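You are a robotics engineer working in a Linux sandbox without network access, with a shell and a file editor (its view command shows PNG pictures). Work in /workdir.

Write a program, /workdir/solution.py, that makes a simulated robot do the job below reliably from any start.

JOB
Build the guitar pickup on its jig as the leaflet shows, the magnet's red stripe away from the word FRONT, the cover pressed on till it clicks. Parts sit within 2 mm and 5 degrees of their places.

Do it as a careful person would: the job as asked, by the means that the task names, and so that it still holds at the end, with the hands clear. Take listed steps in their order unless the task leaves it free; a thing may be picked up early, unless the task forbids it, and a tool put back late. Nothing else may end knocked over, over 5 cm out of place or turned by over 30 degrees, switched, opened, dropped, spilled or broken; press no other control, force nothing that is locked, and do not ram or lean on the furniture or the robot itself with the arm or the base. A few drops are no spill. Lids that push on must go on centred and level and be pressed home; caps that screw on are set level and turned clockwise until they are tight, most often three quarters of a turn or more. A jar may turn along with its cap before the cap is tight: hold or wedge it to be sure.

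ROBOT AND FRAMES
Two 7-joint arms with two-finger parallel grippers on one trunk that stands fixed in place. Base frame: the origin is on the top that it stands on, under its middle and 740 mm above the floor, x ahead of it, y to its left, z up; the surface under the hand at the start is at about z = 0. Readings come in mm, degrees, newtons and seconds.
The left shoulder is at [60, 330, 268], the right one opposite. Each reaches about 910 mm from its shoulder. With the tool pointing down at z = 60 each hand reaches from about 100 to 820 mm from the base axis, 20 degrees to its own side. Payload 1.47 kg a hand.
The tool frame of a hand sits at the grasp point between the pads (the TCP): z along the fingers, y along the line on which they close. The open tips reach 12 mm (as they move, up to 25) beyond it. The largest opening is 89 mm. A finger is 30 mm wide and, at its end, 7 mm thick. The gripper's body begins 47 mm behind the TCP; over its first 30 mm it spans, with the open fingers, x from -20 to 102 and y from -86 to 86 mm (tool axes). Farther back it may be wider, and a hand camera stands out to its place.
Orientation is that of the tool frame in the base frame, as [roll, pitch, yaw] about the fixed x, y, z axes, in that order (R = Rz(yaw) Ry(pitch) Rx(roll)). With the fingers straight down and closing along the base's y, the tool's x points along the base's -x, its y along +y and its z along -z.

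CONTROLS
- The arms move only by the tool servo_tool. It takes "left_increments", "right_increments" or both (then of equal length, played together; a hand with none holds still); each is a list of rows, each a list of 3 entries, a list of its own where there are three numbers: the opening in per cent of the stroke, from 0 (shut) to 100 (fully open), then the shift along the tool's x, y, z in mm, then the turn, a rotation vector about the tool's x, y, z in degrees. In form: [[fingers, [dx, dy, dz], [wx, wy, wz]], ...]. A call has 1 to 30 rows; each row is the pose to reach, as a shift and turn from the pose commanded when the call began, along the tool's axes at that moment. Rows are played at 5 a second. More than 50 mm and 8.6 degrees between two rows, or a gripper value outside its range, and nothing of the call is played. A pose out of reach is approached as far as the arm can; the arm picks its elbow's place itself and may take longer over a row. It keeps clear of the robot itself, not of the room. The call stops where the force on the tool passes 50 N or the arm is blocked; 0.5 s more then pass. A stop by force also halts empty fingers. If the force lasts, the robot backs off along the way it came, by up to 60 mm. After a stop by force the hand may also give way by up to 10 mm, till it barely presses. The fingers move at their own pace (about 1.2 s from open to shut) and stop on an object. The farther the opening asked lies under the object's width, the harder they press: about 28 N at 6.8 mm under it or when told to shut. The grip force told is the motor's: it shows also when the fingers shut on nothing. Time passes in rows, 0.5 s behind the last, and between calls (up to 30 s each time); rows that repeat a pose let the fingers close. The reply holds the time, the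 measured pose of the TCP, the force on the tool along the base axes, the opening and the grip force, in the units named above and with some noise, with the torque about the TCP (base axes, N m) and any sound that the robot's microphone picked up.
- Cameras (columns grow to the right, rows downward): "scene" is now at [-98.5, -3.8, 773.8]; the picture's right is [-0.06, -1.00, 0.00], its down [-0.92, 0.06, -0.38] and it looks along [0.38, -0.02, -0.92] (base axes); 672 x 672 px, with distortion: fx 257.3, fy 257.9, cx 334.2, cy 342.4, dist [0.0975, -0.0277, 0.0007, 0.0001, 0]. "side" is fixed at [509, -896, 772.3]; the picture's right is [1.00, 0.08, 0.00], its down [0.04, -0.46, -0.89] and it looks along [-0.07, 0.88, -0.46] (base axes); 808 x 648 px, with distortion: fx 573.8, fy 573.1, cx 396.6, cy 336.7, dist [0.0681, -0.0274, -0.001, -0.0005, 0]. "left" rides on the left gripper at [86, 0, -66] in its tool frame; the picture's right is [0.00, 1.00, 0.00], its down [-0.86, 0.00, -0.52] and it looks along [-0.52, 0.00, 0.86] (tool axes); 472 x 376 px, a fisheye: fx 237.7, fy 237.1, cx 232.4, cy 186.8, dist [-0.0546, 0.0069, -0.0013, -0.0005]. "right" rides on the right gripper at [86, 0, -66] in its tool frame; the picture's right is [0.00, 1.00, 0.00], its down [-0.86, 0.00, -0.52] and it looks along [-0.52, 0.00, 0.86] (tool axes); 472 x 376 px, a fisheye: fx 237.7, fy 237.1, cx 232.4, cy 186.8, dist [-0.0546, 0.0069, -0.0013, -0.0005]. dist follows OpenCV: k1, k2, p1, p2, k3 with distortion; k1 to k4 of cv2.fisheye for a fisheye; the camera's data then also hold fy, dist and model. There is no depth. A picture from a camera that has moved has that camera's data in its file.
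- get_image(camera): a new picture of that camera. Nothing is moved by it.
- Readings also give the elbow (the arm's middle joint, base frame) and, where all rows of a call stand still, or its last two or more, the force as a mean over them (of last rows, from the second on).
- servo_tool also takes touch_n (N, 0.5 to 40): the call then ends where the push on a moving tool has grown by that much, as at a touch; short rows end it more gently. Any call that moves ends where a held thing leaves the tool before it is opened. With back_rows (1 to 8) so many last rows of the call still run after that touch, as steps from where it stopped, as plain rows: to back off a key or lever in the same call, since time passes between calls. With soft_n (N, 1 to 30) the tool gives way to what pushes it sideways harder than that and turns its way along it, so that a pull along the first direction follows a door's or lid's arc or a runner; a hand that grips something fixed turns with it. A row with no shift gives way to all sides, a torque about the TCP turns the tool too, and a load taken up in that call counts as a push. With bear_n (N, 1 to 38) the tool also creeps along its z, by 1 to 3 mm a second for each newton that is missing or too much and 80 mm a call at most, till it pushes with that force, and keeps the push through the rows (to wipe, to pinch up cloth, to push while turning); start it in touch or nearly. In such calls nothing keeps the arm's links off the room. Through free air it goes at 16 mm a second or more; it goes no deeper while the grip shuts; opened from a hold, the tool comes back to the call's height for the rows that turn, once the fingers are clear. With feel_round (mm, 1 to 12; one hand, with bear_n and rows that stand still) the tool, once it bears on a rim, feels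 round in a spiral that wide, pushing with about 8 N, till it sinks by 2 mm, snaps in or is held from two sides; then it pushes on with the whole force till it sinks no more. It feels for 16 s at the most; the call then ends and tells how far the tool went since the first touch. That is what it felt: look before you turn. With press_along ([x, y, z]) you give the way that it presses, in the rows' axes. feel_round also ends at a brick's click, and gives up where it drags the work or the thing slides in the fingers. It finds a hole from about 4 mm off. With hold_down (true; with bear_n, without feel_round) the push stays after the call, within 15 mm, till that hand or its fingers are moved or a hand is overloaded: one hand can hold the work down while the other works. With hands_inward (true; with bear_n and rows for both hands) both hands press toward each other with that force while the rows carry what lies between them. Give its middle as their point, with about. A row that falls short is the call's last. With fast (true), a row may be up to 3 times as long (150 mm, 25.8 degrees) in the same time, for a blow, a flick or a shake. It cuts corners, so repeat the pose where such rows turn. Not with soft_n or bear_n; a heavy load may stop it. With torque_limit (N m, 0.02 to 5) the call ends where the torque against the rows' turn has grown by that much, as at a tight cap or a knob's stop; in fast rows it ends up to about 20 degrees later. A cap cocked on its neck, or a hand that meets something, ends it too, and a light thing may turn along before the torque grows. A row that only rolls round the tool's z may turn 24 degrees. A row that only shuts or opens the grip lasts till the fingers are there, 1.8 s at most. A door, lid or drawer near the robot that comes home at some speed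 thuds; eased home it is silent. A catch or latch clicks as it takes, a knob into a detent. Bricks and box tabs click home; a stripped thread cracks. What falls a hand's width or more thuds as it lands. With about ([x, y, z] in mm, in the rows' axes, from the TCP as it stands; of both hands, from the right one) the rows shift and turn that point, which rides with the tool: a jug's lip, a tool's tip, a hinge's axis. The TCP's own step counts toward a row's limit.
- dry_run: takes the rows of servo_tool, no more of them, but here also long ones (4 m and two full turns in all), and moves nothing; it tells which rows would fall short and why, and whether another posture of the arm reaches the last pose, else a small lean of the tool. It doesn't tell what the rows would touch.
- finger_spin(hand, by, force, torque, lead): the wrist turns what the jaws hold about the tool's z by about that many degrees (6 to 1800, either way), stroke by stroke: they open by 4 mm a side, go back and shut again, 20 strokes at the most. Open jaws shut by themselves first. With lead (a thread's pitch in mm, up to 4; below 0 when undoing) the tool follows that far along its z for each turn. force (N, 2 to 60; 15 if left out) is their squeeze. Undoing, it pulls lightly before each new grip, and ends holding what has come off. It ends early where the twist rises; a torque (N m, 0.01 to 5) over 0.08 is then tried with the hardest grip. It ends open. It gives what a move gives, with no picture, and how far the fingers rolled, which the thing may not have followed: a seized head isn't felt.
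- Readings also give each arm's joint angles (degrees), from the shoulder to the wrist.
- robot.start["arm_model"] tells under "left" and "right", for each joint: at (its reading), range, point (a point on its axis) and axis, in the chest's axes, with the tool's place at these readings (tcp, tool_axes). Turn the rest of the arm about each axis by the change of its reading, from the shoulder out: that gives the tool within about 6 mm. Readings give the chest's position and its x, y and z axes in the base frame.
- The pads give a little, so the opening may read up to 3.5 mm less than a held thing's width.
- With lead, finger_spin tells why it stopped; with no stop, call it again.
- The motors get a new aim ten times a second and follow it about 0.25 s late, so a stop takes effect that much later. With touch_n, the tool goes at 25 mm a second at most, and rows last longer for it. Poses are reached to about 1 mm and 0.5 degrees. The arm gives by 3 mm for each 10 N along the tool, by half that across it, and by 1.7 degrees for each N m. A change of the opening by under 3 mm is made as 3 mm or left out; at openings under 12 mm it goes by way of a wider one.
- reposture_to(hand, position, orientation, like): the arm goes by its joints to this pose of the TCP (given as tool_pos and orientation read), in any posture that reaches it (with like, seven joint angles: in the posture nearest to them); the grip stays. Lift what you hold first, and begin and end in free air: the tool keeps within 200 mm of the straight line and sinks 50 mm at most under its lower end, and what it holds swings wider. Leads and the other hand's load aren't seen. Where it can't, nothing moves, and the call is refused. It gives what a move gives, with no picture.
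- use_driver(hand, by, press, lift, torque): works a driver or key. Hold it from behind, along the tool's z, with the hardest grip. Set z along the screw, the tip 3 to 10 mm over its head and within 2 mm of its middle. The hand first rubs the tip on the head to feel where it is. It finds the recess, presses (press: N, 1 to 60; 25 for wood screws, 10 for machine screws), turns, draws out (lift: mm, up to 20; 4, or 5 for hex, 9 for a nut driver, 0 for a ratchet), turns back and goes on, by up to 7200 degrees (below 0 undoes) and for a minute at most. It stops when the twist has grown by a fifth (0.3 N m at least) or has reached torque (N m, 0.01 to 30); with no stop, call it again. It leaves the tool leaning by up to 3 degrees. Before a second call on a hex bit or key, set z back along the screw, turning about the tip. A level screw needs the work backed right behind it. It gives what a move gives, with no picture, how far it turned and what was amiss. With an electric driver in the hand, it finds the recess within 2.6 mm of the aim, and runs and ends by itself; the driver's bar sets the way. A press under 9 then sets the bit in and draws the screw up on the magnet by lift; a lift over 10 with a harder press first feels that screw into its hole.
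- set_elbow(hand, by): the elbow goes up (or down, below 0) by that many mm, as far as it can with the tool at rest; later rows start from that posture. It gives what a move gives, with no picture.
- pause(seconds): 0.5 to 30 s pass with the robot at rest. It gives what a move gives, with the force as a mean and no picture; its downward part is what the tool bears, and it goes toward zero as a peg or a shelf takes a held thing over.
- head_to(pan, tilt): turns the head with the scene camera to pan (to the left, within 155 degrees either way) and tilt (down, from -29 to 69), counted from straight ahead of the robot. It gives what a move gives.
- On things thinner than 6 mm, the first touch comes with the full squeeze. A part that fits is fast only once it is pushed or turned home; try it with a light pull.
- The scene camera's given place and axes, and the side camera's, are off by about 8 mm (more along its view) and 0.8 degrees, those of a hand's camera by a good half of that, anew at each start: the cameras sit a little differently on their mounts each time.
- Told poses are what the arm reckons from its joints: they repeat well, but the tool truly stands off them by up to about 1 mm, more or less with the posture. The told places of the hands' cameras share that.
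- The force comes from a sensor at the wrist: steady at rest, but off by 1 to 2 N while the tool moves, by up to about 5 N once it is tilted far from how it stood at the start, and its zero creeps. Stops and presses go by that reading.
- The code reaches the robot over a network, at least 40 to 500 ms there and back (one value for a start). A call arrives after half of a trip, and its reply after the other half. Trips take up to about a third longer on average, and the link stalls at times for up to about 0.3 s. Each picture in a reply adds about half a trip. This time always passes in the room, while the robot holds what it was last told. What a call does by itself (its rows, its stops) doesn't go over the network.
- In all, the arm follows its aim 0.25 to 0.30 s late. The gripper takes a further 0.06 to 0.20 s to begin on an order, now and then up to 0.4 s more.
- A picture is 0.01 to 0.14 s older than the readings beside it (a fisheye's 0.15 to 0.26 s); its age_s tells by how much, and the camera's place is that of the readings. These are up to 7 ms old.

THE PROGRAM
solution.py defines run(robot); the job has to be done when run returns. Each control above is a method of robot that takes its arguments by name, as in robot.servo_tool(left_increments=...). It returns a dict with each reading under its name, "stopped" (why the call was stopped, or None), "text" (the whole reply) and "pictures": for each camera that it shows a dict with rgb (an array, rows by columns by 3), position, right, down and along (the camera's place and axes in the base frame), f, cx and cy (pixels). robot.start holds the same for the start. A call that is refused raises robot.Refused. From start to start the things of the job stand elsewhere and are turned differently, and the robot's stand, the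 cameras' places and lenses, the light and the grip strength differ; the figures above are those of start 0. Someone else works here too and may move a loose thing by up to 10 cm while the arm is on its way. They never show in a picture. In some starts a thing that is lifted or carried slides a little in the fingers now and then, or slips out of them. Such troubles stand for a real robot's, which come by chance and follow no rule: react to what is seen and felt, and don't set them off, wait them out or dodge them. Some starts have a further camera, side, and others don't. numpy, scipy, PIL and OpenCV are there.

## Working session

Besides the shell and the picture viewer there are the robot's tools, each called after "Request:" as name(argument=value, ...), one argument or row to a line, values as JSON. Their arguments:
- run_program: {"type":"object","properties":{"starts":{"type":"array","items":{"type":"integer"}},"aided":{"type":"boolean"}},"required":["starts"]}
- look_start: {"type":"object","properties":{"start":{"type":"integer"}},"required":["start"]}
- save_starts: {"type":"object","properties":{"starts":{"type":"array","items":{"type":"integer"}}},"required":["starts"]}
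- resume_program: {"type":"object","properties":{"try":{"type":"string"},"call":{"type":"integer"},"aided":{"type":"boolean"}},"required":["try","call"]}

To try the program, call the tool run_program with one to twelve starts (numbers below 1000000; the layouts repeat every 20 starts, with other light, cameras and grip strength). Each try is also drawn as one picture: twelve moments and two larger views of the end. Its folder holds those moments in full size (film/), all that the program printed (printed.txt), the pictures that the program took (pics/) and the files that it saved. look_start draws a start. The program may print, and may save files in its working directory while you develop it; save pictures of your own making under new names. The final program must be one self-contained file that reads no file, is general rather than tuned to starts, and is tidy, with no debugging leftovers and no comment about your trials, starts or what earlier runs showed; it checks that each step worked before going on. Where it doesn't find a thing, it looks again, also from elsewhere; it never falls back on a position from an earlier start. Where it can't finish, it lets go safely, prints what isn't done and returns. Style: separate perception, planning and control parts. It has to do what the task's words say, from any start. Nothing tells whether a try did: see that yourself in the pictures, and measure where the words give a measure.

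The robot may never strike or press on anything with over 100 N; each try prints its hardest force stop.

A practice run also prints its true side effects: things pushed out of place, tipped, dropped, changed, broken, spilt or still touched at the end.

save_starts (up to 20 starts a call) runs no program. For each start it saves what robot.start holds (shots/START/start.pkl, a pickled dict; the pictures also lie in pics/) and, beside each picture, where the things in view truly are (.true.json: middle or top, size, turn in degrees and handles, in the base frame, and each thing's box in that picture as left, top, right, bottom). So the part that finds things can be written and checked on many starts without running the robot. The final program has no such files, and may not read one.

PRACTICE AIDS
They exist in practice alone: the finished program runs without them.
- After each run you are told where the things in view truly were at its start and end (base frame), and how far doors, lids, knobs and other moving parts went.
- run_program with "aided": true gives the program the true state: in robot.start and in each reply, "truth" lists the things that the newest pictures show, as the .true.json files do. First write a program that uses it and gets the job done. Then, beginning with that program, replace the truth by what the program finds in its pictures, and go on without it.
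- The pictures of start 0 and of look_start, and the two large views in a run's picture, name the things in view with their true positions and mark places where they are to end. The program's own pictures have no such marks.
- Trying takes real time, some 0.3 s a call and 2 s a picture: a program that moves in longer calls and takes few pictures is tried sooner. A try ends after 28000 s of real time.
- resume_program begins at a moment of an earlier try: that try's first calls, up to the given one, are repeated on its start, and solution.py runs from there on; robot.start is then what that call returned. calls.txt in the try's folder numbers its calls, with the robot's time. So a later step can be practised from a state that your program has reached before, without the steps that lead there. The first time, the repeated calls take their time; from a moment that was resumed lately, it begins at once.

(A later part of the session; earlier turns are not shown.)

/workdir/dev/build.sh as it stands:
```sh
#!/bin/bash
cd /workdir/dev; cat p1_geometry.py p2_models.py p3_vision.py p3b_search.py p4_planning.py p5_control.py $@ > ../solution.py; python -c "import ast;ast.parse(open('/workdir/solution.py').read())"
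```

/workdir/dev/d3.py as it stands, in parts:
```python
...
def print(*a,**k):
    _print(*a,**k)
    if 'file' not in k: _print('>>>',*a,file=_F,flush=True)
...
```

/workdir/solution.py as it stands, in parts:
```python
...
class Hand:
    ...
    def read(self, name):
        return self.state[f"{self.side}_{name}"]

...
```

```bash
cd /workdir/dev && sed -n 1065,1360p ../solution.py
```

```text
# ======================================================================================== planning

AWKWARD = 500.0
NO_PROGRESS = 1500.0
ROOMY, TIGHT = 0.8, -0.8


class Obstacles:
    """The things of a scene as boxes that a hand has to keep clear of, each with its own margin."""

    STANDING = slice(2, None)

    def __init__(self, scene, but=None):
        bodies = [(twist(), TABLE, 0), (scene.board, BOARD.boxes, 0), (twist(), MAST, 8), (scene.jig, JIG.boxes, 0.3)]
        bodies += [(pose, shape.boxes, 0) for shape, pose in scene.room]
        for part in (*scene.fitted, *scene.loose):
            if part is not but:
                boxes = part.shape.boxes if part is BASEPLATE and scene.on_jig(but) else part.shape.bounds[None]
                bodies.append((scene.pose(part), boxes, 0.3))
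        entries = [(inv(pose @ twist(*(low + high) / 2)), (high - low) / 2, margin)
                   for pose, boxes, margin in bodies for low, high in boxes]
        self.into, self.half, self.margin = map(np.array, zip(*entries))

    def clearances(self, poses, boxes):
        """How far the boxes that ride on each pose stay outside each obstacle's margin (separating axes)."""
        relative = self.into @ np.asarray(poses)[:, None]
        turn, shift = relative[..., :3, :3], relative[..., None, :3, 3]
        moving = turn.swapaxes(-1, -2)
        fixed = np.broadcast_to(np.eye(3), turn.shape)
        axes = np.concatenate([fixed, moving, *(np.cross(unit, moving) for unit in np.eye(3))], -2)
        length = norm(axes, axis=-1, keepdims=True)
        axes = np.where(length > 1e-4, axes / np.maximum(length, 1e-4), UP).swapaxes(-1, -2)
        apart = abs((boxes.mean(1) @ moving + shift) @ axes)
        apart -= (boxes[:, 1] - boxes[:, 0]) / 2 @ abs(moving @ axes) + self.half[:, None] @ abs(axes)
        return apart.max(-1).min(-1) - self.margin

    def clearance(self, poses, boxes, among=slice(None)):
        return self.clearances(poses, boxes)[:, among].min()


class Arm:
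    """Describes tool poses by position, lean and yaw, with the yaw counted the way the wrist can turn."""

    TURN_LIMIT = 160.0

    def __init__(self, shoulder):
        self.shoulder = np.array(shoulder[:2], float)

    def azimuth(self, position):
        return math.degrees(math.atan2(*(position[:2] - self.shoulder)[::-1]))

    def coordinates(self, pose):
        axis = pose[:3, 2]
        lean = np.array([axis[1], -axis[0]]) / np.sinc(math.acos(np.clip(-axis[2], -1, 1)) / math.pi)
        yaw = heading(twist(0, 0, 0, *-np.degrees(lean)) @ pose)
        azimuth = self.azimuth(pose[:3, 3])
        return np.r_[pose[:3, 3], np.degrees(lean), azimuth + wrap(yaw - azimuth)]

    @staticmethod
    def pose(coordinates):
        return twist(*coordinates[:5]) @ pointing_down(0, 0, 0, coordinates[5])

    def turn(self, pose):
        return self.coordinates(pose)[5] - self.azimuth(pose[:3, 3])

    def strain(self, pose):
        """How hard a pose is for the arm, by its nearness to the wrist's stops, the stands and a stretched wrist."""
        wrist, lean, turn = pose[:2, 3] - 200 * pose[:2, 2], 180 - tilt(pose), abs(self.turn(pose))
        own, other = norm(wrist - self.shoulder), norm(wrist - self.shoulder * [1, -1])
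        if min(own, other) < 150 or own > 760 or lean > 62 or turn > self.TURN_LIMIT:
            return math.inf
        outward = pose[:2, 3] - self.shoulder
        pointing_out = math.degrees(math.atan2(pose[:2, 2] @ outward / norm(outward), -pose[2, 2]))
        awkward = own < 185 or turn > 148 or pointing_out > 0.04 * norm(outward) - 5
        cramped = max(0, 280 - own) + max(0, 230 - other) + max(0, turn - 115) + lean
        return 0.5 * cramped + 0.2 * max(0, own - 560) + AWKWARD * awkward

    def between(self, start, end, step, swing):
        """Poses from start (left out) to end, both given as coordinates, at most step and swing apart."""
        change = end - start
        count = math.ceil(max(norm(change[:3]) / step, (norm(change[3:5]) + abs(change[5])) / swing, 1))
        return [self.pose(start + change * k / count) for k in range(1, count + 1)]

    def detours(self, start, end, height, hub):
        """Ways at a height that turn the tool as they go, first, last, over the hub, or via an easy pose there."""
        here, there = (np.r_[source[:2], height, source[3:]] for source in (start, end))
        over = [np.r_[hub[:2], height, source[3:]] for source in (start, end)]
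        easy = np.r_[hub[:2], max(height, 150), 0, 0, self.azimuth(hub)]
        for middle in ([], [np.r_[here[:3], end[3:]]], [np.r_[there[:3], start[3:]]], over, [easy]):
            yield [start, here, *middle, there, end]

    def routes(self, start, end, boxes, obstacles, hub, margin):
        """Clear ways from one pose to another, as lists of coordinates: the straight one and the lowest detours."""
        needed = np.minimum(margin, obstacles.clearances([start, end], boxes).min(0) - 0.5)
        start, end, offered = self.coordinates(start), self.coordinates(end), set()

        def clear(way):
            legs = (self.between(*leg, 8, 5) for leg in zip(way, way[1:]))
            return all((obstacles.clearances(poses, boxes) >= needed).all() for poses in legs)

        if clear([start, end]):
            yield [start, end]
        for rise in (0, 8, 16, 24, 35, 50, 80, 130):
            for kind, way in enumerate(self.detours(start, end, max(start[2], end[2]) + rise, hub)):
                turns = [abs(stop[5] - self.azimuth(stop)) for stop in way]
                if kind not in offered and max(turns) <= max(self.TURN_LIMIT, turns[0]) and clear(way):
                    offered.add(kind)
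                    yield way


@dataclass(order=True)
class Option:
    """Something a hand could do: the poses that it would pass, with its fingers this far open at the first."""
    cost: float
    poses: list = field(compare=False)
    opening: float = field(compare=False)
    move: object = field(compare=False, default=None)

    def resembles(self, other, ends=(0, -1)):
        return all((abs(self.poses[end] - other.poses[end]) < (0.1, 0.1, 0.1, 18)).all() for end in ends)


# Where a point lies for a look at it: how far towards the camera's side of the TCP, and how far below.
CLOSE = ((-10, 55), (-10, 80), (60, 70), (-70, 85), (60, 110), (-110, 110))
WIDE = ((0, 175), (70, 185), (-70, 175))


def outlooks(arm, here, point, stances, obstacles, taken):
    """Poses from which the camera sees a point from another side than in the views taken."""
    boxes, options = np.vstack([hand_boxes(opening) for opening in (20, 55, FULL_OPENING)]), []
    for (rank, (ahead, below)), turn in itertools.product(enumerate(stances), range(-135, 136, 15)):
        pose = pointing_down(*point[:2], point[2] + below, arm.azimuth(point) + turn) @ twist(-ahead)
        ray = apply(pose, CAMERA) - point
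        apart = min([angle_between(ray, view.camera[:3, 3] - point) for view in taken] + [45])
        cost = arm.strain(pose) + 15 * rank + 4 * (45 - apart) + 0.1 * abs(arm.turn(pose) - arm.turn(here))
        if cost < AWKWARD and apart > 15 and obstacles.clearance([pose], boxes) > 5:
            options.append(Option(cost, [pose], FULL_OPENING))
    return options


def touches(arm, spot, opening):
    """Ways to set the finger tips down on a spot, with the pads along its x axis."""
    poses = [spot @ pointing_down(0, 0, tip_reach(opening), yaw) for yaw in (0, 180)]
    options = [Option(arm.strain(pose), [twist(z=15) @ pose, pose], opening) for pose in poses]
    return [option for option in options if option.cost < AWKWARD]


@dataclass
class Move:
    """Takes a part with the tool at a pose in the part's frame, and puts it at the target."""
    part: Part
    tool: np.ndarray
    width: float
    opening: float
    target: np.ndarray = None
    fits: bool = False

    def approach(self, pose):
        """The tool's pose with its tips just clear of the part that lies at the given pose."""
        nearest = apply(inv(self.tool), corners(self.part.shape.bounds))[:, 2].min()
        return pose @ self.tool @ twist(z=nearest - tip_reach(self.opening) - 10)

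    def snags(self):
        """Whether the fingers would meet another bit of the part before they come to the pinch."""
        x, y, z = apply(inv(self.tool), self.part.shape.points).T
        return ((abs(x) < 15.5) & (abs(y) > self.width / 2 + 1.5) & (z < tip_reach(self.width) + 0.5)).any()

    def room(self, pose, obstacles):
        """The hand's clearance on its way in to the part at this pose, and while it closes."""
        way = [pose @ self.tool @ twist(z=-back) for back in (0, 12, 25, 40)]
        closed = obstacles.clearance(way[:1], hand_boxes(self.width))
        return closed if closed < TIGHT else min(closed, obstacles.clearance(way, hand_boxes(self.opening)))

    def can_lay(self, obstacles):
        target = twist(z=1) @ self.target
        free = obstacles.clearance([target], self.part.shape.bounds[None], Obstacles.STANDING) > 0.4
        return free and self.room(target, obstacles) > ROOMY

    def option(self, cost, pose):
        grasp, place, lift = pose @ self.tool, self.target @ self.tool, twist(z=30)
        return Option(cost, [self.approach(pose), grasp, lift @ grasp, lift @ place, place], self.opening, self)


def grasps(arm, part, pose, grips, leans, obstacles):
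    """The moves, as yet without a target, with which the arm can take a part, and their costs."""
    for (rank, grip), flip, lean in itertools.product(enumerate(grips), (0, 180), leans):
        central = pose @ grip.tool(flip, 0, 0, lean)
        if abs(central[2, 1]) > 0.7 or arm.strain(central) == math.inf:
            continue
        for (shallow, depth), shift in itertools.product(enumerate(grip.depths), grip.shifts):
            for play in (8, 5):
                move = Move(part, grip.tool(flip, depth, shift, lean), grip.width, min(grip.width + play, FULL_OPENING))
                room = TIGHT if move.snags() else move.room(pose, obstacles)
                if room > (ROOMY if play > 5 else TIGHT):
                    cost = 15 * min(rank, 2) + abs(grip.place) + abs(shift) + 6 * shallow + 3 * (8 - play)
                    cost += 8 * max(0, 2 - room) + AWKWARD * (room < ROOMY)
                    yield cost + arm.strain(pose @ move.tool), move
                    break


def fittings(arm, scene, part):
    """Moves that take a part straight to its seat."""
    pose, options = scene.loose[part], []
    for cost, move in grasps(arm, part, pose, part.fitting_grips, [0], Obstacles(scene, part)):
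        for turn in part.turns:
            target = scene.seat(part) @ twist(rz=turn)
            over_black = part is CREAM and (inv(scene.jig) @ target @ move.tool)[1, 3] < PIN_Y
            if not over_black:
                fitting = replace(move, target=target, fits=True)
                options.append(fitting.option(cost + arm.strain(target @ move.tool), pose))
    return [option for option in options if option.cost < AWKWARD]


def effort(arm, scene, part):
    return min((option.cost for option in fittings(arm, scene, part)), default=AWKWARD)


def free_places(scene, part, obstacles):
    """Level poses on the board with room for a part, and their costs.

    A magnet that lies upside down is best put on its rest: only there can the fingers lean enough to turn it over.
    """
    radius, spots = norm(part.shape.bounds[1, :2]), []
    box = np.array([[(-radius, -radius, 0), (radius, radius, 5)]])
    for x, y in itertools.product(np.linspace(-1, 1, 17) * (200 - radius), np.linspace(-1, 1, 8) * (100 - radius)):
        spot = scene.board @ twist(x, y, BOARD_TOP)
        room, way = obstacles.clearance([spot], box, Obstacles.STANDING), norm(spot[:2, 3] - scene.middle(part)[:2])
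        if room > -6 and way > 25:
            spots.append((0.1 * way + 3 * max(0, 20 - room) + 0.5 * max(0, 190 - spot[0, 3]), spot))
    places = [(cost + 0.2 * abs(wrap(2 * yaw)), spot @ twist(rz=yaw))
              for cost, spot in sorted(spots, key=first)[:6] for yaw in range(0, 360, 30)]
    if part is MAGNET and tilt(scene.loose[part]) > 125:
        places += [(-80, scene.board @ MAGNET_REST @ twist(rz=yaw)) for yaw in (0, 180)]
    return places


def next_rolls(shape, pose):
    """The rolls at which a part may be let go to end up a face nearer to upright, and their costs."""
    _, width, height = np.ptp(shape.bounds, axis=0)
    topple, side = math.degrees(math.atan2(height, width)), math.copysign(1, roll(pose))
    if abs(roll(pose)) < 50:
        return [(0, 0)]
    if abs(roll(pose)) < 125:
        return [(0, 0), (15, 15 * side), (30, 25 * side), (45, 40 * side), (NO_PROGRESS, 90 * side)]
    sideways = ((0, 90), (30, 90 + 0.63 * topple), (150, 90 + 0.85 * topple))
    return [(cost, sign * turn) for cost, turn in sideways for sign in SIGNS] + [(NO_PROGRESS, 180)]


def edge_grips(shape, pose):
    """Grips with level jaws on the outermost edges of a part that lies rolled between two of its faces."""
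    if abs(wrap(4 * roll(pose)) / 4) < 3:
        return []
    points = apply(twist(rx=roll(pose)), shape.points)
    right, left = points[points[:, 1].argmin()], points[points[:, 1].argmax()]
    sense = twist(rx=-roll(pose)) @ twist(0, (right[1] + left[1]) / 2, min(right[2], left[2]))
    places = shape.bounds[1, 0] * np.array([0, -0.35, 0.35, -0.65, 0.65, -0.9, 0.9])
    return Grip(sense, left[1] - right[1], 0, (2, 0.7, -1)).at(*places)


def layings(arm, scene, part):
    """Moves that lay a part down on a free spot, as nearly upright as one grip can turn it."""
    pose, obstacles, options = scene.loose[part], Obstacles(scene, part), []
    grips = part.fitting_grips + part.other_grips + edge_grips(part.shape, pose)
    taken = sorted(grasps(arm, part, pose, grips, range(-180, 180, 10), obstacles), key=first)
    places = free_places(scene, part, obstacles)
    for roll_cost, new_roll in [*next_rolls(part.shape, pose), (NO_PROGRESS, roll(pose))]:
        lying, kinds = twist(rx=new_roll) @ twist(*-part.shape.middle), set()
        lying[2, 3] -= apply(lying, part.shape.points)[:, 2].min()
        for cost, move in taken:
            tool = lying @ move.tool
            lowest = apply(tool, corners(hand_boxes(move.opening)))[:, 2].min()
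            high_enough = [entry for entry in places if entry[1][2, 3] + lowest > BOARD_TOP]
            kind = (move.width, len(high_enough), round(tool[0, 3] / 25), *tool[:3, :3].round(2).flat)
            if tilt(tool) < 118 or abs(tool[2, 1]) > 0.1 or kind in kinds:
                continue
            kinds.add(kind)
            ends = sorted(((extra + arm.strain(place @ tool), replace(move, target=place @ lying))
                           for extra, place in high_enough), key=first)
            clear = (entry for entry in ends if entry[0] < math.inf and entry[1].can_lay(obstacles))
            options += [laying.option(roll_cost + cost + extra, pose) for extra, laying in itertools.islice(clear, 5)]
    return [option for option in options if option.cost < math.inf]


def next_aim(misses):
    """The likeliest offset (along the tool's x and y) of a part's guides, given the offsets at which it missed them."""
    steps = np.arange(-3, 3.1, 0.25)
    offsets = np.stack(np.meshgrid(steps, steps, indexing="ij"), -1)
    belief = np.exp(-0.5 * ((offsets / (1.0, 0.55)) ** 2).sum(2))
    for miss in misses:
        belief *= 1 - 0.97 * np.exp(-(norm(offsets - miss, axis=2) / 0.9) ** 4)
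    return offsets.reshape(-1, 2)[cv2.GaussianBlur(belief, None, 2).argmax()]


# ======================================================================================== control
```

```bash
cd /workdir/dev && sed -n 1360,1863p ../solution.py
```

```text
# ======================================================================================== control

class Hand:
    """One arm with its gripper and camera. Its poses are in the frame that the calibration makes common."""

    def __init__(self, robot, side):
        self.robot, self.side, self.state = robot, side, robot.start
        self.model = robot.start["arm_model"][side]
        self.arm, self.posture = Arm(self.model["point"][0]), self.read("joint angles")
        self.outward = 1 if side == "left" else -1
        self.home = pointing_down(300, 420 * self.outward, 280, -90 * self.outward)
        self.eye = Eye(inv(self.told) @ camera_pose(robot.start["pictures"][side]))
        self.asked, self.load, self.heard = FULL_OPENING, None, ""

    def read(self, name):
        return self.state[f"{self.side}_{name}"]

    @property
    def told(self):
        rotation = Rotation.from_euler("xyz", self.read("orientation"), degrees=True)
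        return frame(rotation.as_matrix(), self.read("tool_pos"))

    @property
    def pose(self):
        return self.eye.shift @ self.told

    @property
    def opening(self):
        return self.read("gripper_width")

    @property
    def force(self):
        return np.array(self.read("force"))

    @property
    def at_home(self):
        return gap(self.pose, self.home)[0] < 20

    @property
    def tangled(self):
        """Whether the arm has wound itself up to the end of a joint other than the wrist's roll."""
        (low, high), angles = np.transpose(self.model["range"]), np.array(self.read("joint angles"))
        return np.minimum(angles - low, high - angles)[:6].min() < 4

    def holds(self, width):
        return abs(self.opening - width) < 3.5 and self.read("gripper_force") > 5

    def rows(self, poses):
        """The poses as the robot takes them; the rotation vectors run on past half a turn."""
        here, percent = inv(self.pose), float(np.clip(100 * self.asked / FULL_OPENING, 0, 100))
        rows, last = [], np.zeros(3)
        for pose in poses:
            shift, turn = np.split(untwist(here @ pose), 2)
            last = min(turn, turn * (1 - 360 / max(norm(turn), 1e-9)), key=lambda either: norm(either - last))
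            rows.append([percent, shift.tolist(), last.tolist()])
        return {f"{self.side}_increments": rows}

    def play(self, poses, **options):
        """Plays the poses as one call and tells why it stopped, if it did."""
        try:
            self.state = self.robot.servo_tool(**self.rows(poses), **options)
        except self.robot.Refused as refusal:
            raise Trouble(f"the {self.side} arm refused a move: {refusal}") from refusal
        self.heard += str(self.state.get("heard", ""))
        return self.state["stopped"]

    def can_follow(self, way, then=()):
        """Asks the robot whether the arm gets along a way, and then on through some poses."""
        way = way + [self.arm.coordinates(pose) for pose in then]
        poses = [pose for leg in zip(way, way[1:]) for pose in self.arm.between(*leg, 200, 50)]
        try:
            return "short" not in self.robot.dry_run(**self.rows(poses[:30]))["text"]
        except self.robot.Refused:
            return False

    def follow(self, way, step=35):
        for start, end in zip(way, way[1:]):
            poses = self.arm.between(start, end, step, 7.5) if norm(end - start) > 1 else []
            for begin in range(0, len(poses), 18):
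                chunk = poses[begin:begin + 18]
                stopped = self.play(chunk + chunk[-1:])
                if stopped or gap(self.pose, chunk[-1])[0] > 8:
                    raise Trouble(f"the {self.side} hand did not get through ({stopped})")

    def line(self, goal, step=8.0, **options):
        """Moves straight to a pose nearby, and tells why it stopped, if it did."""
        start = self.pose
        change = untwist(inv(start) @ goal)
        count = math.ceil(min(max(norm(change[:3]) / step, norm(change[3:]) / 6, 1), 29))
        return self.play([start @ twist(*change * min(k / count, 1)) for k in range(1, count + 2)], **options)

    def unwind(self):
        """Lifts the hand a little and rolls the wrist away from the stop that it is nearer to."""
        sense = np.dot(self.model["axis"][6], self.model["tool_axes"][2])
        self.line(twist(-20, 0, 20) @ self.pose @ twist(rz=-math.copysign(70, sense * self.read("joint angles")[6])))

    def untangle(self):
        """Lifts the empty hand and has the robot take it home in a posture like the one that it started in."""
        self.line(twist(z=max(0, 180 - self.pose[2, 3])) @ self.pose, 15)
        try:
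            if self.pose[2, 3] > 150:
                self.state = self.robot.reposture_to(hand=self.side, position=self.home[:3, 3].tolist(),
                                                     orientation=[180, 0, heading(self.home)], like=self.posture)
        except self.robot.Refused as refusal:
            print(f"The {self.side} arm keeps its posture: {refusal}")

    def grip(self, opening):
        if abs(opening - self.asked) > 0.5:
            self.asked = opening
            self.play([self.pose] * 5)

    def lower(self, goal, direction, limit=3.0):
        """Steps along the direction to the goal, correcting sideways; tells whether it was pushed back first."""
        rest = self.force
        for _ in range(40):
            here = self.pose
            miss = goal[:3, 3] - here[:3, 3]
            left = miss @ direction
            if left < 0.7:
                return False
            step = 0.45 * (miss - left * direction) + direction * left / max(1, round(left / 1.5 - 0.2))
            turn = 0.45 * untwist(inv(here) @ goal)[3:]
            if self.play([twist(*step) @ here @ twist(0, 0, 0, *turn)]) or (rest - self.force) @ direction > limit:
                return True
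        return True

    def look(self):
        picture = self.robot.get_image(camera=self.side)["pictures"][self.side]
        return View(picture, self.eye, self.told, self.opening)


class Builder:
    """Does the job, checking each step and trying again where one has not worked."""

    ATTEMPTS = 24

    def __init__(self, robot):
        self.hands = [Hand(robot, "right"), Hand(robot, "left")]
        self.lead = self.hands[0]
        self.scene, self.failed_grasps = Scene(), []
        self.disturbed = self.clicked = False

    # ---- getting about

    def way(self, hand, goal, opening, then=()):
        """A clear way to a pose that the arm can follow, and from which it can go on through some more; or None."""
        boxes, margin = hand_boxes(opening), 12
        if hand.load is not None:
            boxes, margin = np.vstack([boxes, hand.load.box]), 8
        routes = hand.arm.routes(hand.pose, goal, boxes, Obstacles(self.scene), self.scene.jig[:3, 3], margin)
        return next((way for way in routes if hand.can_follow(way, then)), None)

    def travel(self, hand, goal, then=()):
        way = self.way(hand, goal, hand.opening, then)
        if way is None:
            raise Trouble(f"there is no clear way for the {hand.side} hand")
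        hand.follow(way, 35 if hand.load is None else 15)

    def park(self, hand):
        if hand.tangled:
            hand.untangle()
        try:
            if not hand.at_home:
                self.travel(hand, hand.home)
        except Trouble:
            hand.untangle()
            if not hand.at_home:
                raise

    def make_room(self, hand):
        for other in self.hands:
            if other is not hand:
                self.park(other)

    def choose(self, hand, options):
        """The first of the options that the arm can carry out, and the way to its start; or None."""
        ways, failed = {}, []
        for option in options:
            if len(failed) < 150 and not any(map(option.resembles, failed)):
                start = option.poses[0].tobytes()
                if start not in ways:
                    opening = option.opening if option.opening < FULL_OPENING else hand.opening
                    ways[start] = self.way(hand, option.poses[0], opening, option.poses[1:3])
                if ways[start] and (len(option.poses) <= 3 or hand.can_follow(ways[start], option.poses[1:])):
                    return option, ways[start]
                failed.append(option)
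        return None

    def reach(self, offer):
        """Takes a hand to the start of the best option that it can carry out; returns both, or None."""
        batches = []
        for hand in self.hands:
            if hand.tangled:
                hand.untangle()
            options = offer(hand)
            for option in options:
                option.cost += 60 * sum(option.resembles(other, [1]) for other in self.failed_grasps if option.move)
            for _, batch in itertools.groupby(sorted(options), lambda option: option.cost // AWKWARD):
                batch = list(batch)
                batches.append((batch[0].cost + 45 * (hand is not self.lead), hand, batch))
        for _, hand, batch in sorted(batches, key=first):
            self.make_room(hand)
            chosen = self.choose(hand, batch)
            if chosen:
                option, way = chosen
                if option.opening < FULL_OPENING:
                    hand.grip(option.opening)
                hand.follow(way)
                hand.grip(option.opening)
                self.lead = hand
                return hand, option
        return None

    def look_at(self, point, stances, count):
        """Pictures of a point from several sides."""
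        views, obstacles = [], Obstacles(self.scene)

        def offer(hand):
            return outlooks(hand.arm, hand.pose, point, stances, obstacles, views)

        while len(views) < count and self.reach(offer):
            views.append(self.lead.look())
        return views

    # ---- getting to know the scene

    def find_jig(self):
        """Looks down with both hands, from one place after another, till the jig shows."""
        for hand in self.hands:
            hand.unwind()
        for x, y, z in ((220, 150, 230), (280, 130, 290), (200, 230, 290)):
            for hand in sorted(self.hands, key=lambda hand: hand.pose[1, 3] * hand.outward):
                goal = pointing_down(x, y * hand.outward, z, 180)
                hand.follow([hand.arm.coordinates(hand.pose), hand.arm.coordinates(goal)])
            views = [hand.look() for hand in self.hands]
            self.scene.jig = find_jig(views)
            if self.scene.jig is not None:
                return views
        raise Trouble("the jig is not to be seen")

    def touch_jig(self, hand):
        """The height of the jig's foot as this arm tells it, from a touch on the pad."""
        tips, arm = tip_reach(20), hand.arm
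        above = [self.scene.jig @ pointing_down(0, 0, JIG_PAD + tips + 12, yaw) for yaw in (90, -90)]
        self.travel(hand, min(above, key=lambda pose: arm.strain(pose) + abs(arm.turn(pose) - arm.turn(hand.pose))))
        hand.grip(20)
        start = hand.pose
        if not hand.line(twist(z=-18) @ start, 1.5, touch_n=3):
            raise Trouble("the jig's pad is not where it seems to be")
        height = hand.pose[2, 3] - tips - JIG_PAD
        hand.line(twist(z=10) @ start)
        hand.grip(FULL_OPENING)
        return height

    def calibrate(self, hand, overview):
        """Finds how the hand's camera sits and how the arm is off, from a round of pictures of the jig."""
        self.make_room(hand)
        jig, views = self.scene.jig.copy(), [overview]
        jig[2, 3] = self.touch_jig(hand)
        for turn, back, z in ((135, 10, 82), (90, 0, 190), (45, 10, 82), (-45, 10, 82), (-90, 0, 190), (-135, 10, 82)):
            yaw = hand.arm.azimuth(jig[:3, 3]) - turn * hand.outward
            self.travel(hand, pointing_down(*jig[:2, 3], z, yaw) @ twist(back))
            views.append(hand.look())
        told = calibrate(jig, views)
        if told is None:
            raise Trouble(f"the {hand.side} camera's pictures do not agree")
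        if hand is self.hands[0]:
            self.scene.move_jig(twist(*told[:2, 3], BOARD_TOP, rz=heading(told)))
        hand.eye.shift = twist(*(self.scene.jig - told)[:3, 3])
        return [view for view in views if view.tool[2, 3] > 150]

    def survey(self):
        scene, overviews = self.scene, self.find_jig()
        for view in overviews:
            view.balance(board_grey(view, scene.jig))
        scene.sight_room(overviews)
        views = [view for hand, overview in zip(self.hands, overviews) for view in self.calibrate(hand, overview)]
        self.lead = self.hands[-1]
        scene.sight_room(views)
        for part in scene.lost():
            scene.seek(part, views)

    def find(self, part, near):
        """Looks for a part from higher up, first where it was last, then all round the jig."""
        views = self.look_at(near, WIDE, 2)
        places = [apply(self.scene.jig, np.array([x, y, 0])) for x, y in ((0, -90), (-150, 0), (0, 120), (150, 0))]
        while not (views and self.scene.seek(part, views, near)):
            if not places:
                raise Unseen(part)
            views += self.look_at(places.pop(), WIDE, 2)

    def examine(self, part):
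        """Measures a loose part from close by; it and its neighbours are looked for again if they have been moved."""
        scene = self.scene
        for lost in scene.lost():
            self.find(lost, scene.jig[:3, 3])
        for _ in range(4):
            point = scene.middle(part)
            self.lead = min(self.hands, key=lambda hand: effort(hand.arm, scene, part) + 10 * (hand is not self.lead))
            views = self.look_at(point, CLOSE, 2)
            if len(views) == 2 and scene.measure(part, views):
                for other in scene.missing(views[-1]):
                    if other is not part:
                        self.find(other, scene.middle(other))
                return
            self.find(part, point)
        raise Unseen(part)

    # ---- handling the parts

    def take(self, hand, move):
        """Grips the part that the hand stands over, and lifts it."""
        scene, part = self.scene, move.part
        if not scene.confirm(part, hand.look()):
            raise Trouble(f"the {part.name} has been moved")
        pose = scene.loose[part]
        grasp = pose @ move.tool
        if hand.line(grasp @ twist(z=-5), 2.5, touch_n=6):
            raise Trouble(f"the fingers met something above the {part.name}")
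        hand.lower(grasp, grasp[:3, 2])
        if gap(hand.pose, grasp)[0] > 2.2:
            raise Trouble(f"the fingers met something beside the {part.name}")
        hand.grip(max(move.width - 8, 0))
        if not hand.holds(move.width):
            raise Trouble(f"the fingers missed the {part.name}")
        hand.load = Load(part, scene.loose.pop(part), hand.look())
        lowest = apply(hand.pose, corners(hand.load.box))[:, 2].min()
        if hand.line(twist(z=max(38 - lowest, part.entry + 4)) @ hand.pose, 4):
            raise Trouble(f"the {part.name} did not come up")

    def lay(self, hand, target):
        goal = target @ inv(hand.load.pose)
        self.travel(hand, twist(z=25) @ goal, [goal])
        if not hand.line(twist(z=8) @ goal, 2.5, touch_n=5):
            hand.lower(twist(z=-4) @ goal, -UP, 2.0)

    def insert(self, hand, move):
        """Lowers the part over its guides; where it stands on them, lifts it and aims a little aside."""
        scene, load, part = self.scene, hand.load, move.part
        turn, above = inv(scene.seat(part)) @ move.target, twist(z=part.entry + 6)
        self.travel(hand, above @ move.target @ inv(load.pose))
        misses = []
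        while len(misses) < 7:
            view = hand.look()
            if not (hand.holds(move.width) and load.follow(view)):
                raise Trouble(f"the {part.name} has slipped")
            scene.sight_jig([view], [(part.shape, hand.pose @ load.pose)])
            target = scene.seat(part) @ turn
            centred = target @ inv(load.pose)
            goal = centred @ twist(*next_aim(misses))
            hand.line(twist(z=part.entry + 4) @ goal)
            hand.lower(twist(z=-2.5) @ goal, -UP)
            if (hand.pose @ load.pose - target)[2, 3] < part.slack:
                return
            misses.append((inv(centred) @ hand.pose)[:2, 3])
            hand.line(twist(z=(above @ goal - hand.pose)[2, 3]) @ hand.pose, 3)
        raise Trouble(f"the {part.name} does not go in")

    def release(self, hand, opening):
        """Opens the fingers and draws them back; what they held is then expected where it was let go."""
        if hand.load is not None:
            self.scene.loose[hand.load.part], hand.load = hand.pose @ hand.load.pose, None
        hand.grip(opening)
        hand.line(hand.pose @ twist(z=-28), 6)

    def carry_out(self, hand, option):
        move, origin = option.move, self.scene.loose[option.move.part]
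        try:
            self.take(hand, move)
            if move.fits:
                self.insert(hand, move)
            else:
                self.lay(hand, move.target)
        except Trouble:
            self.failed_grasps.append(option)
            if hand.load is not None and hand.holds(move.width):
                self.put_back(hand, origin)
            raise
        finally:
            self.release(hand, move.opening)

    def put_back(self, hand, origin):
        """Sets the load down where it came from or, failing that, straight below."""
        try:
            self.lay(hand, origin)
        except Trouble:
            hand.line(twist(z=-apply(hand.pose, corners(hand.load.box))[:, 2].min()) @ hand.pose, 3, touch_n=4)

    def start_laying(self, part):
        """Takes a hand to a part in order to lay it on a free spot; returns the hand and its option, or None."""
        return self.reach(lambda hand: layings(hand.arm, self.scene, part))

    def start_move(self, part):
        """Takes a hand to the part: to fit it, else to lay it handier, else to take a neighbour out of its way."""
        scene, found = self.scene, None
        distance = {other: norm(scene.middle(other) - scene.middle(part)) for other in scene.loose if other is not part}
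        in_the_way = sorted(filter(scene.on_jig, distance), key=lambda other: -scene.middle(other)[2])
        if not in_the_way:
            found = self.reach(lambda hand: fittings(hand.arm, scene, part)) or self.start_laying(part)
        for other in in_the_way or sorted((other for other in distance if distance[other] < 90), key=distance.get):
            if not found:
                self.examine(other)
                found = self.start_laying(other)
        if not found:
            raise Trouble(f"the {part.name} lies out of the hands' reach")
        return found

    def touch_down(self, spot, opening):
        """Sets the finger tips down on a spot, with the pads along its x axis; returns the hand and its aim."""
        found = self.reach(lambda hand: touches(hand.arm, spot, opening))
        if not found:
            raise Trouble("the jig lies out of the hands' reach")
        hand, on = found[0], found[1].poses[-1]
        hand.line(twist(z=7) @ on)
        hand.lower(twist(z=-3) @ on, -UP, 2.0)
        return hand, on

    def check(self, part):
        """Looks whether the part sits in its place; if it does not, it counts as loose."""
        views = self.look_at(apply(self.scene.seat(part), part.shape.middle), CLOSE, 2)
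        offset = self.scene.offset(part, views) if views else None
        if offset is not None and (abs(offset) < part.tolerance).all():
            self.scene.note_fitted(part, views)
        return part in self.scene.fitted

    def inspect(self):
        """After something has fallen on the jig or been taken off it, looks whether the rest is still in place."""
        disturbed, self.disturbed = self.disturbed, False
        if disturbed and self.scene.fitted:
            views = self.look_at(apply(self.scene.seat(MAGNET), MAGNET.shape.middle), CLOSE, 2)
            if not self.scene.audit(views):
                raise Trouble("a part that was fitted is out of its place")

    def press_cover(self):
        """Presses on the cover's long rims with the finger tips till it clicks."""
        hand, aim = self.touch_down(self.scene.pose(COVER) @ twist(z=COVER.shape.bounds[1, 2] + 1), 24)
        hand.heard = ""
        for force in (24, 31, 38):
            hand.play([twist(z=(hand.pose - aim)[2, 3]) @ aim] * 4, bear_n=force)
            self.clicked = "snap" in hand.heard
            if self.clicked:
                break
        hand.line(twist(z=30) @ hand.pose, 4)
        if not (self.check(COVER) and self.clicked):
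            raise Trouble("the cover is not home")

    def advance(self, part):
        """Takes one step with a loose part: accepts it where it lies, fits it or lays it handier."""
        self.examine(part)
        self.inspect()
        if self.scene.near_seat(part) and self.check(part):
            return
        if self.clicked:
            raise Trouble(f"the cover has clicked, but the {part.name} does not show in its place")
        hand, option = self.start_move(part)
        self.disturbed = self.scene.on_jig(option.move.part)
        self.carry_out(hand, option)
        if option.move.fits and not self.check(part):
            raise Trouble(f"the {part.name} does not sit right")

    def assemble(self):
        attempts = dict.fromkeys(PARTS, self.ATTEMPTS)
        while self.undone():
            part = next((part for part in PARTS if part not in self.scene.fitted), COVER)
            if attempts[part] <= 0:
                raise Trouble(f"the {part.name} could not be fitted")
            attempts[part] -= 1
            try:
                if part in self.scene.fitted:
                    self.press_cover()
                else:
                    self.advance(part)
            except Trouble as trouble:
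                if isinstance(trouble, Unseen):
                    self.scene.doubt(trouble.part)
                    attempts[part] -= 3
                self.disturbed = True
                print(f"Trying again: {trouble}.")

    def undone(self):
        loose = [f"the {part.name} is not fitted" for part in PARTS if part not in self.scene.fitted]
        return loose + ["the cover is not pressed home"] * (not self.clicked)

    def withdraw(self):
        for hand in sorted(self.hands, key=lambda hand: hand is not self.lead):
            try:
                self.park(hand)
            except Trouble as trouble:
                print(f"The {hand.side} hand stays where it is, as {trouble}.")

    def build(self):
        try:
            self.survey()
            self.assemble()
        except Trouble as trouble:
            print(f"Gave up, as {trouble}. Not done: {', '.join(self.undone())}.")
        else:
            print("The pickup is built, and its cover has clicked.")
        if self.scene.board is not None:
            self.withdraw()


def run(robot):
    Builder(robot).build()
```

```bash
cd /workdir/dev && head -5 p3b_search.py && tail -4 p3_vision.py && python - <<'E'
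import re
s=open('p3b_search.py').read()
if s.startswith('\nLEVEL'):
    s='\n'+s
open('p3b_search.py','w').write(s)
E
./build.sh && grep -n -B3 '^LEVEL' ../solution.py && cp ../solution.py final_v3.py && python - <<'E'
import ast,collections,re
src=open('/workdir/solution.py').read()
t=ast.parse(src)
names=collections.Counter(re.findall(r'[A-Za-z_]\w*',src))
for n in ast.walk(t):
    if isinstance(n,(ast.FunctionDef,ast.ClassDef)) and names[n.name]<2: print('unused',n.name)
for n in t.body:
    if isinstance(n,ast.Assign):
        for x in ast.walk(n.targets[0]):
            if isinstance(x,ast.Name) and names[x.id]<2: print('unused',x.id)
E
```

```text
LEVEL = (3, 3, 0.01, 0.01, 0.01, 3)


def first(entry):
        change = solve(misfit, np.concatenate([e.weight for e in found]), change, spread, reach)
        eye.mount = start @ twist(*change[6:])
    pose = pose @ twist(*change[:6])
    return np.mean([agreement(shape, pose, view) for view in views]), eye.mount, pose
589-    return np.mean([agreement(shape, pose, view) for view in views]), eye.mount, pose
590-
591-
592:LEVEL = (3, 3, 0.01, 0.01, 0.01, 3)
```

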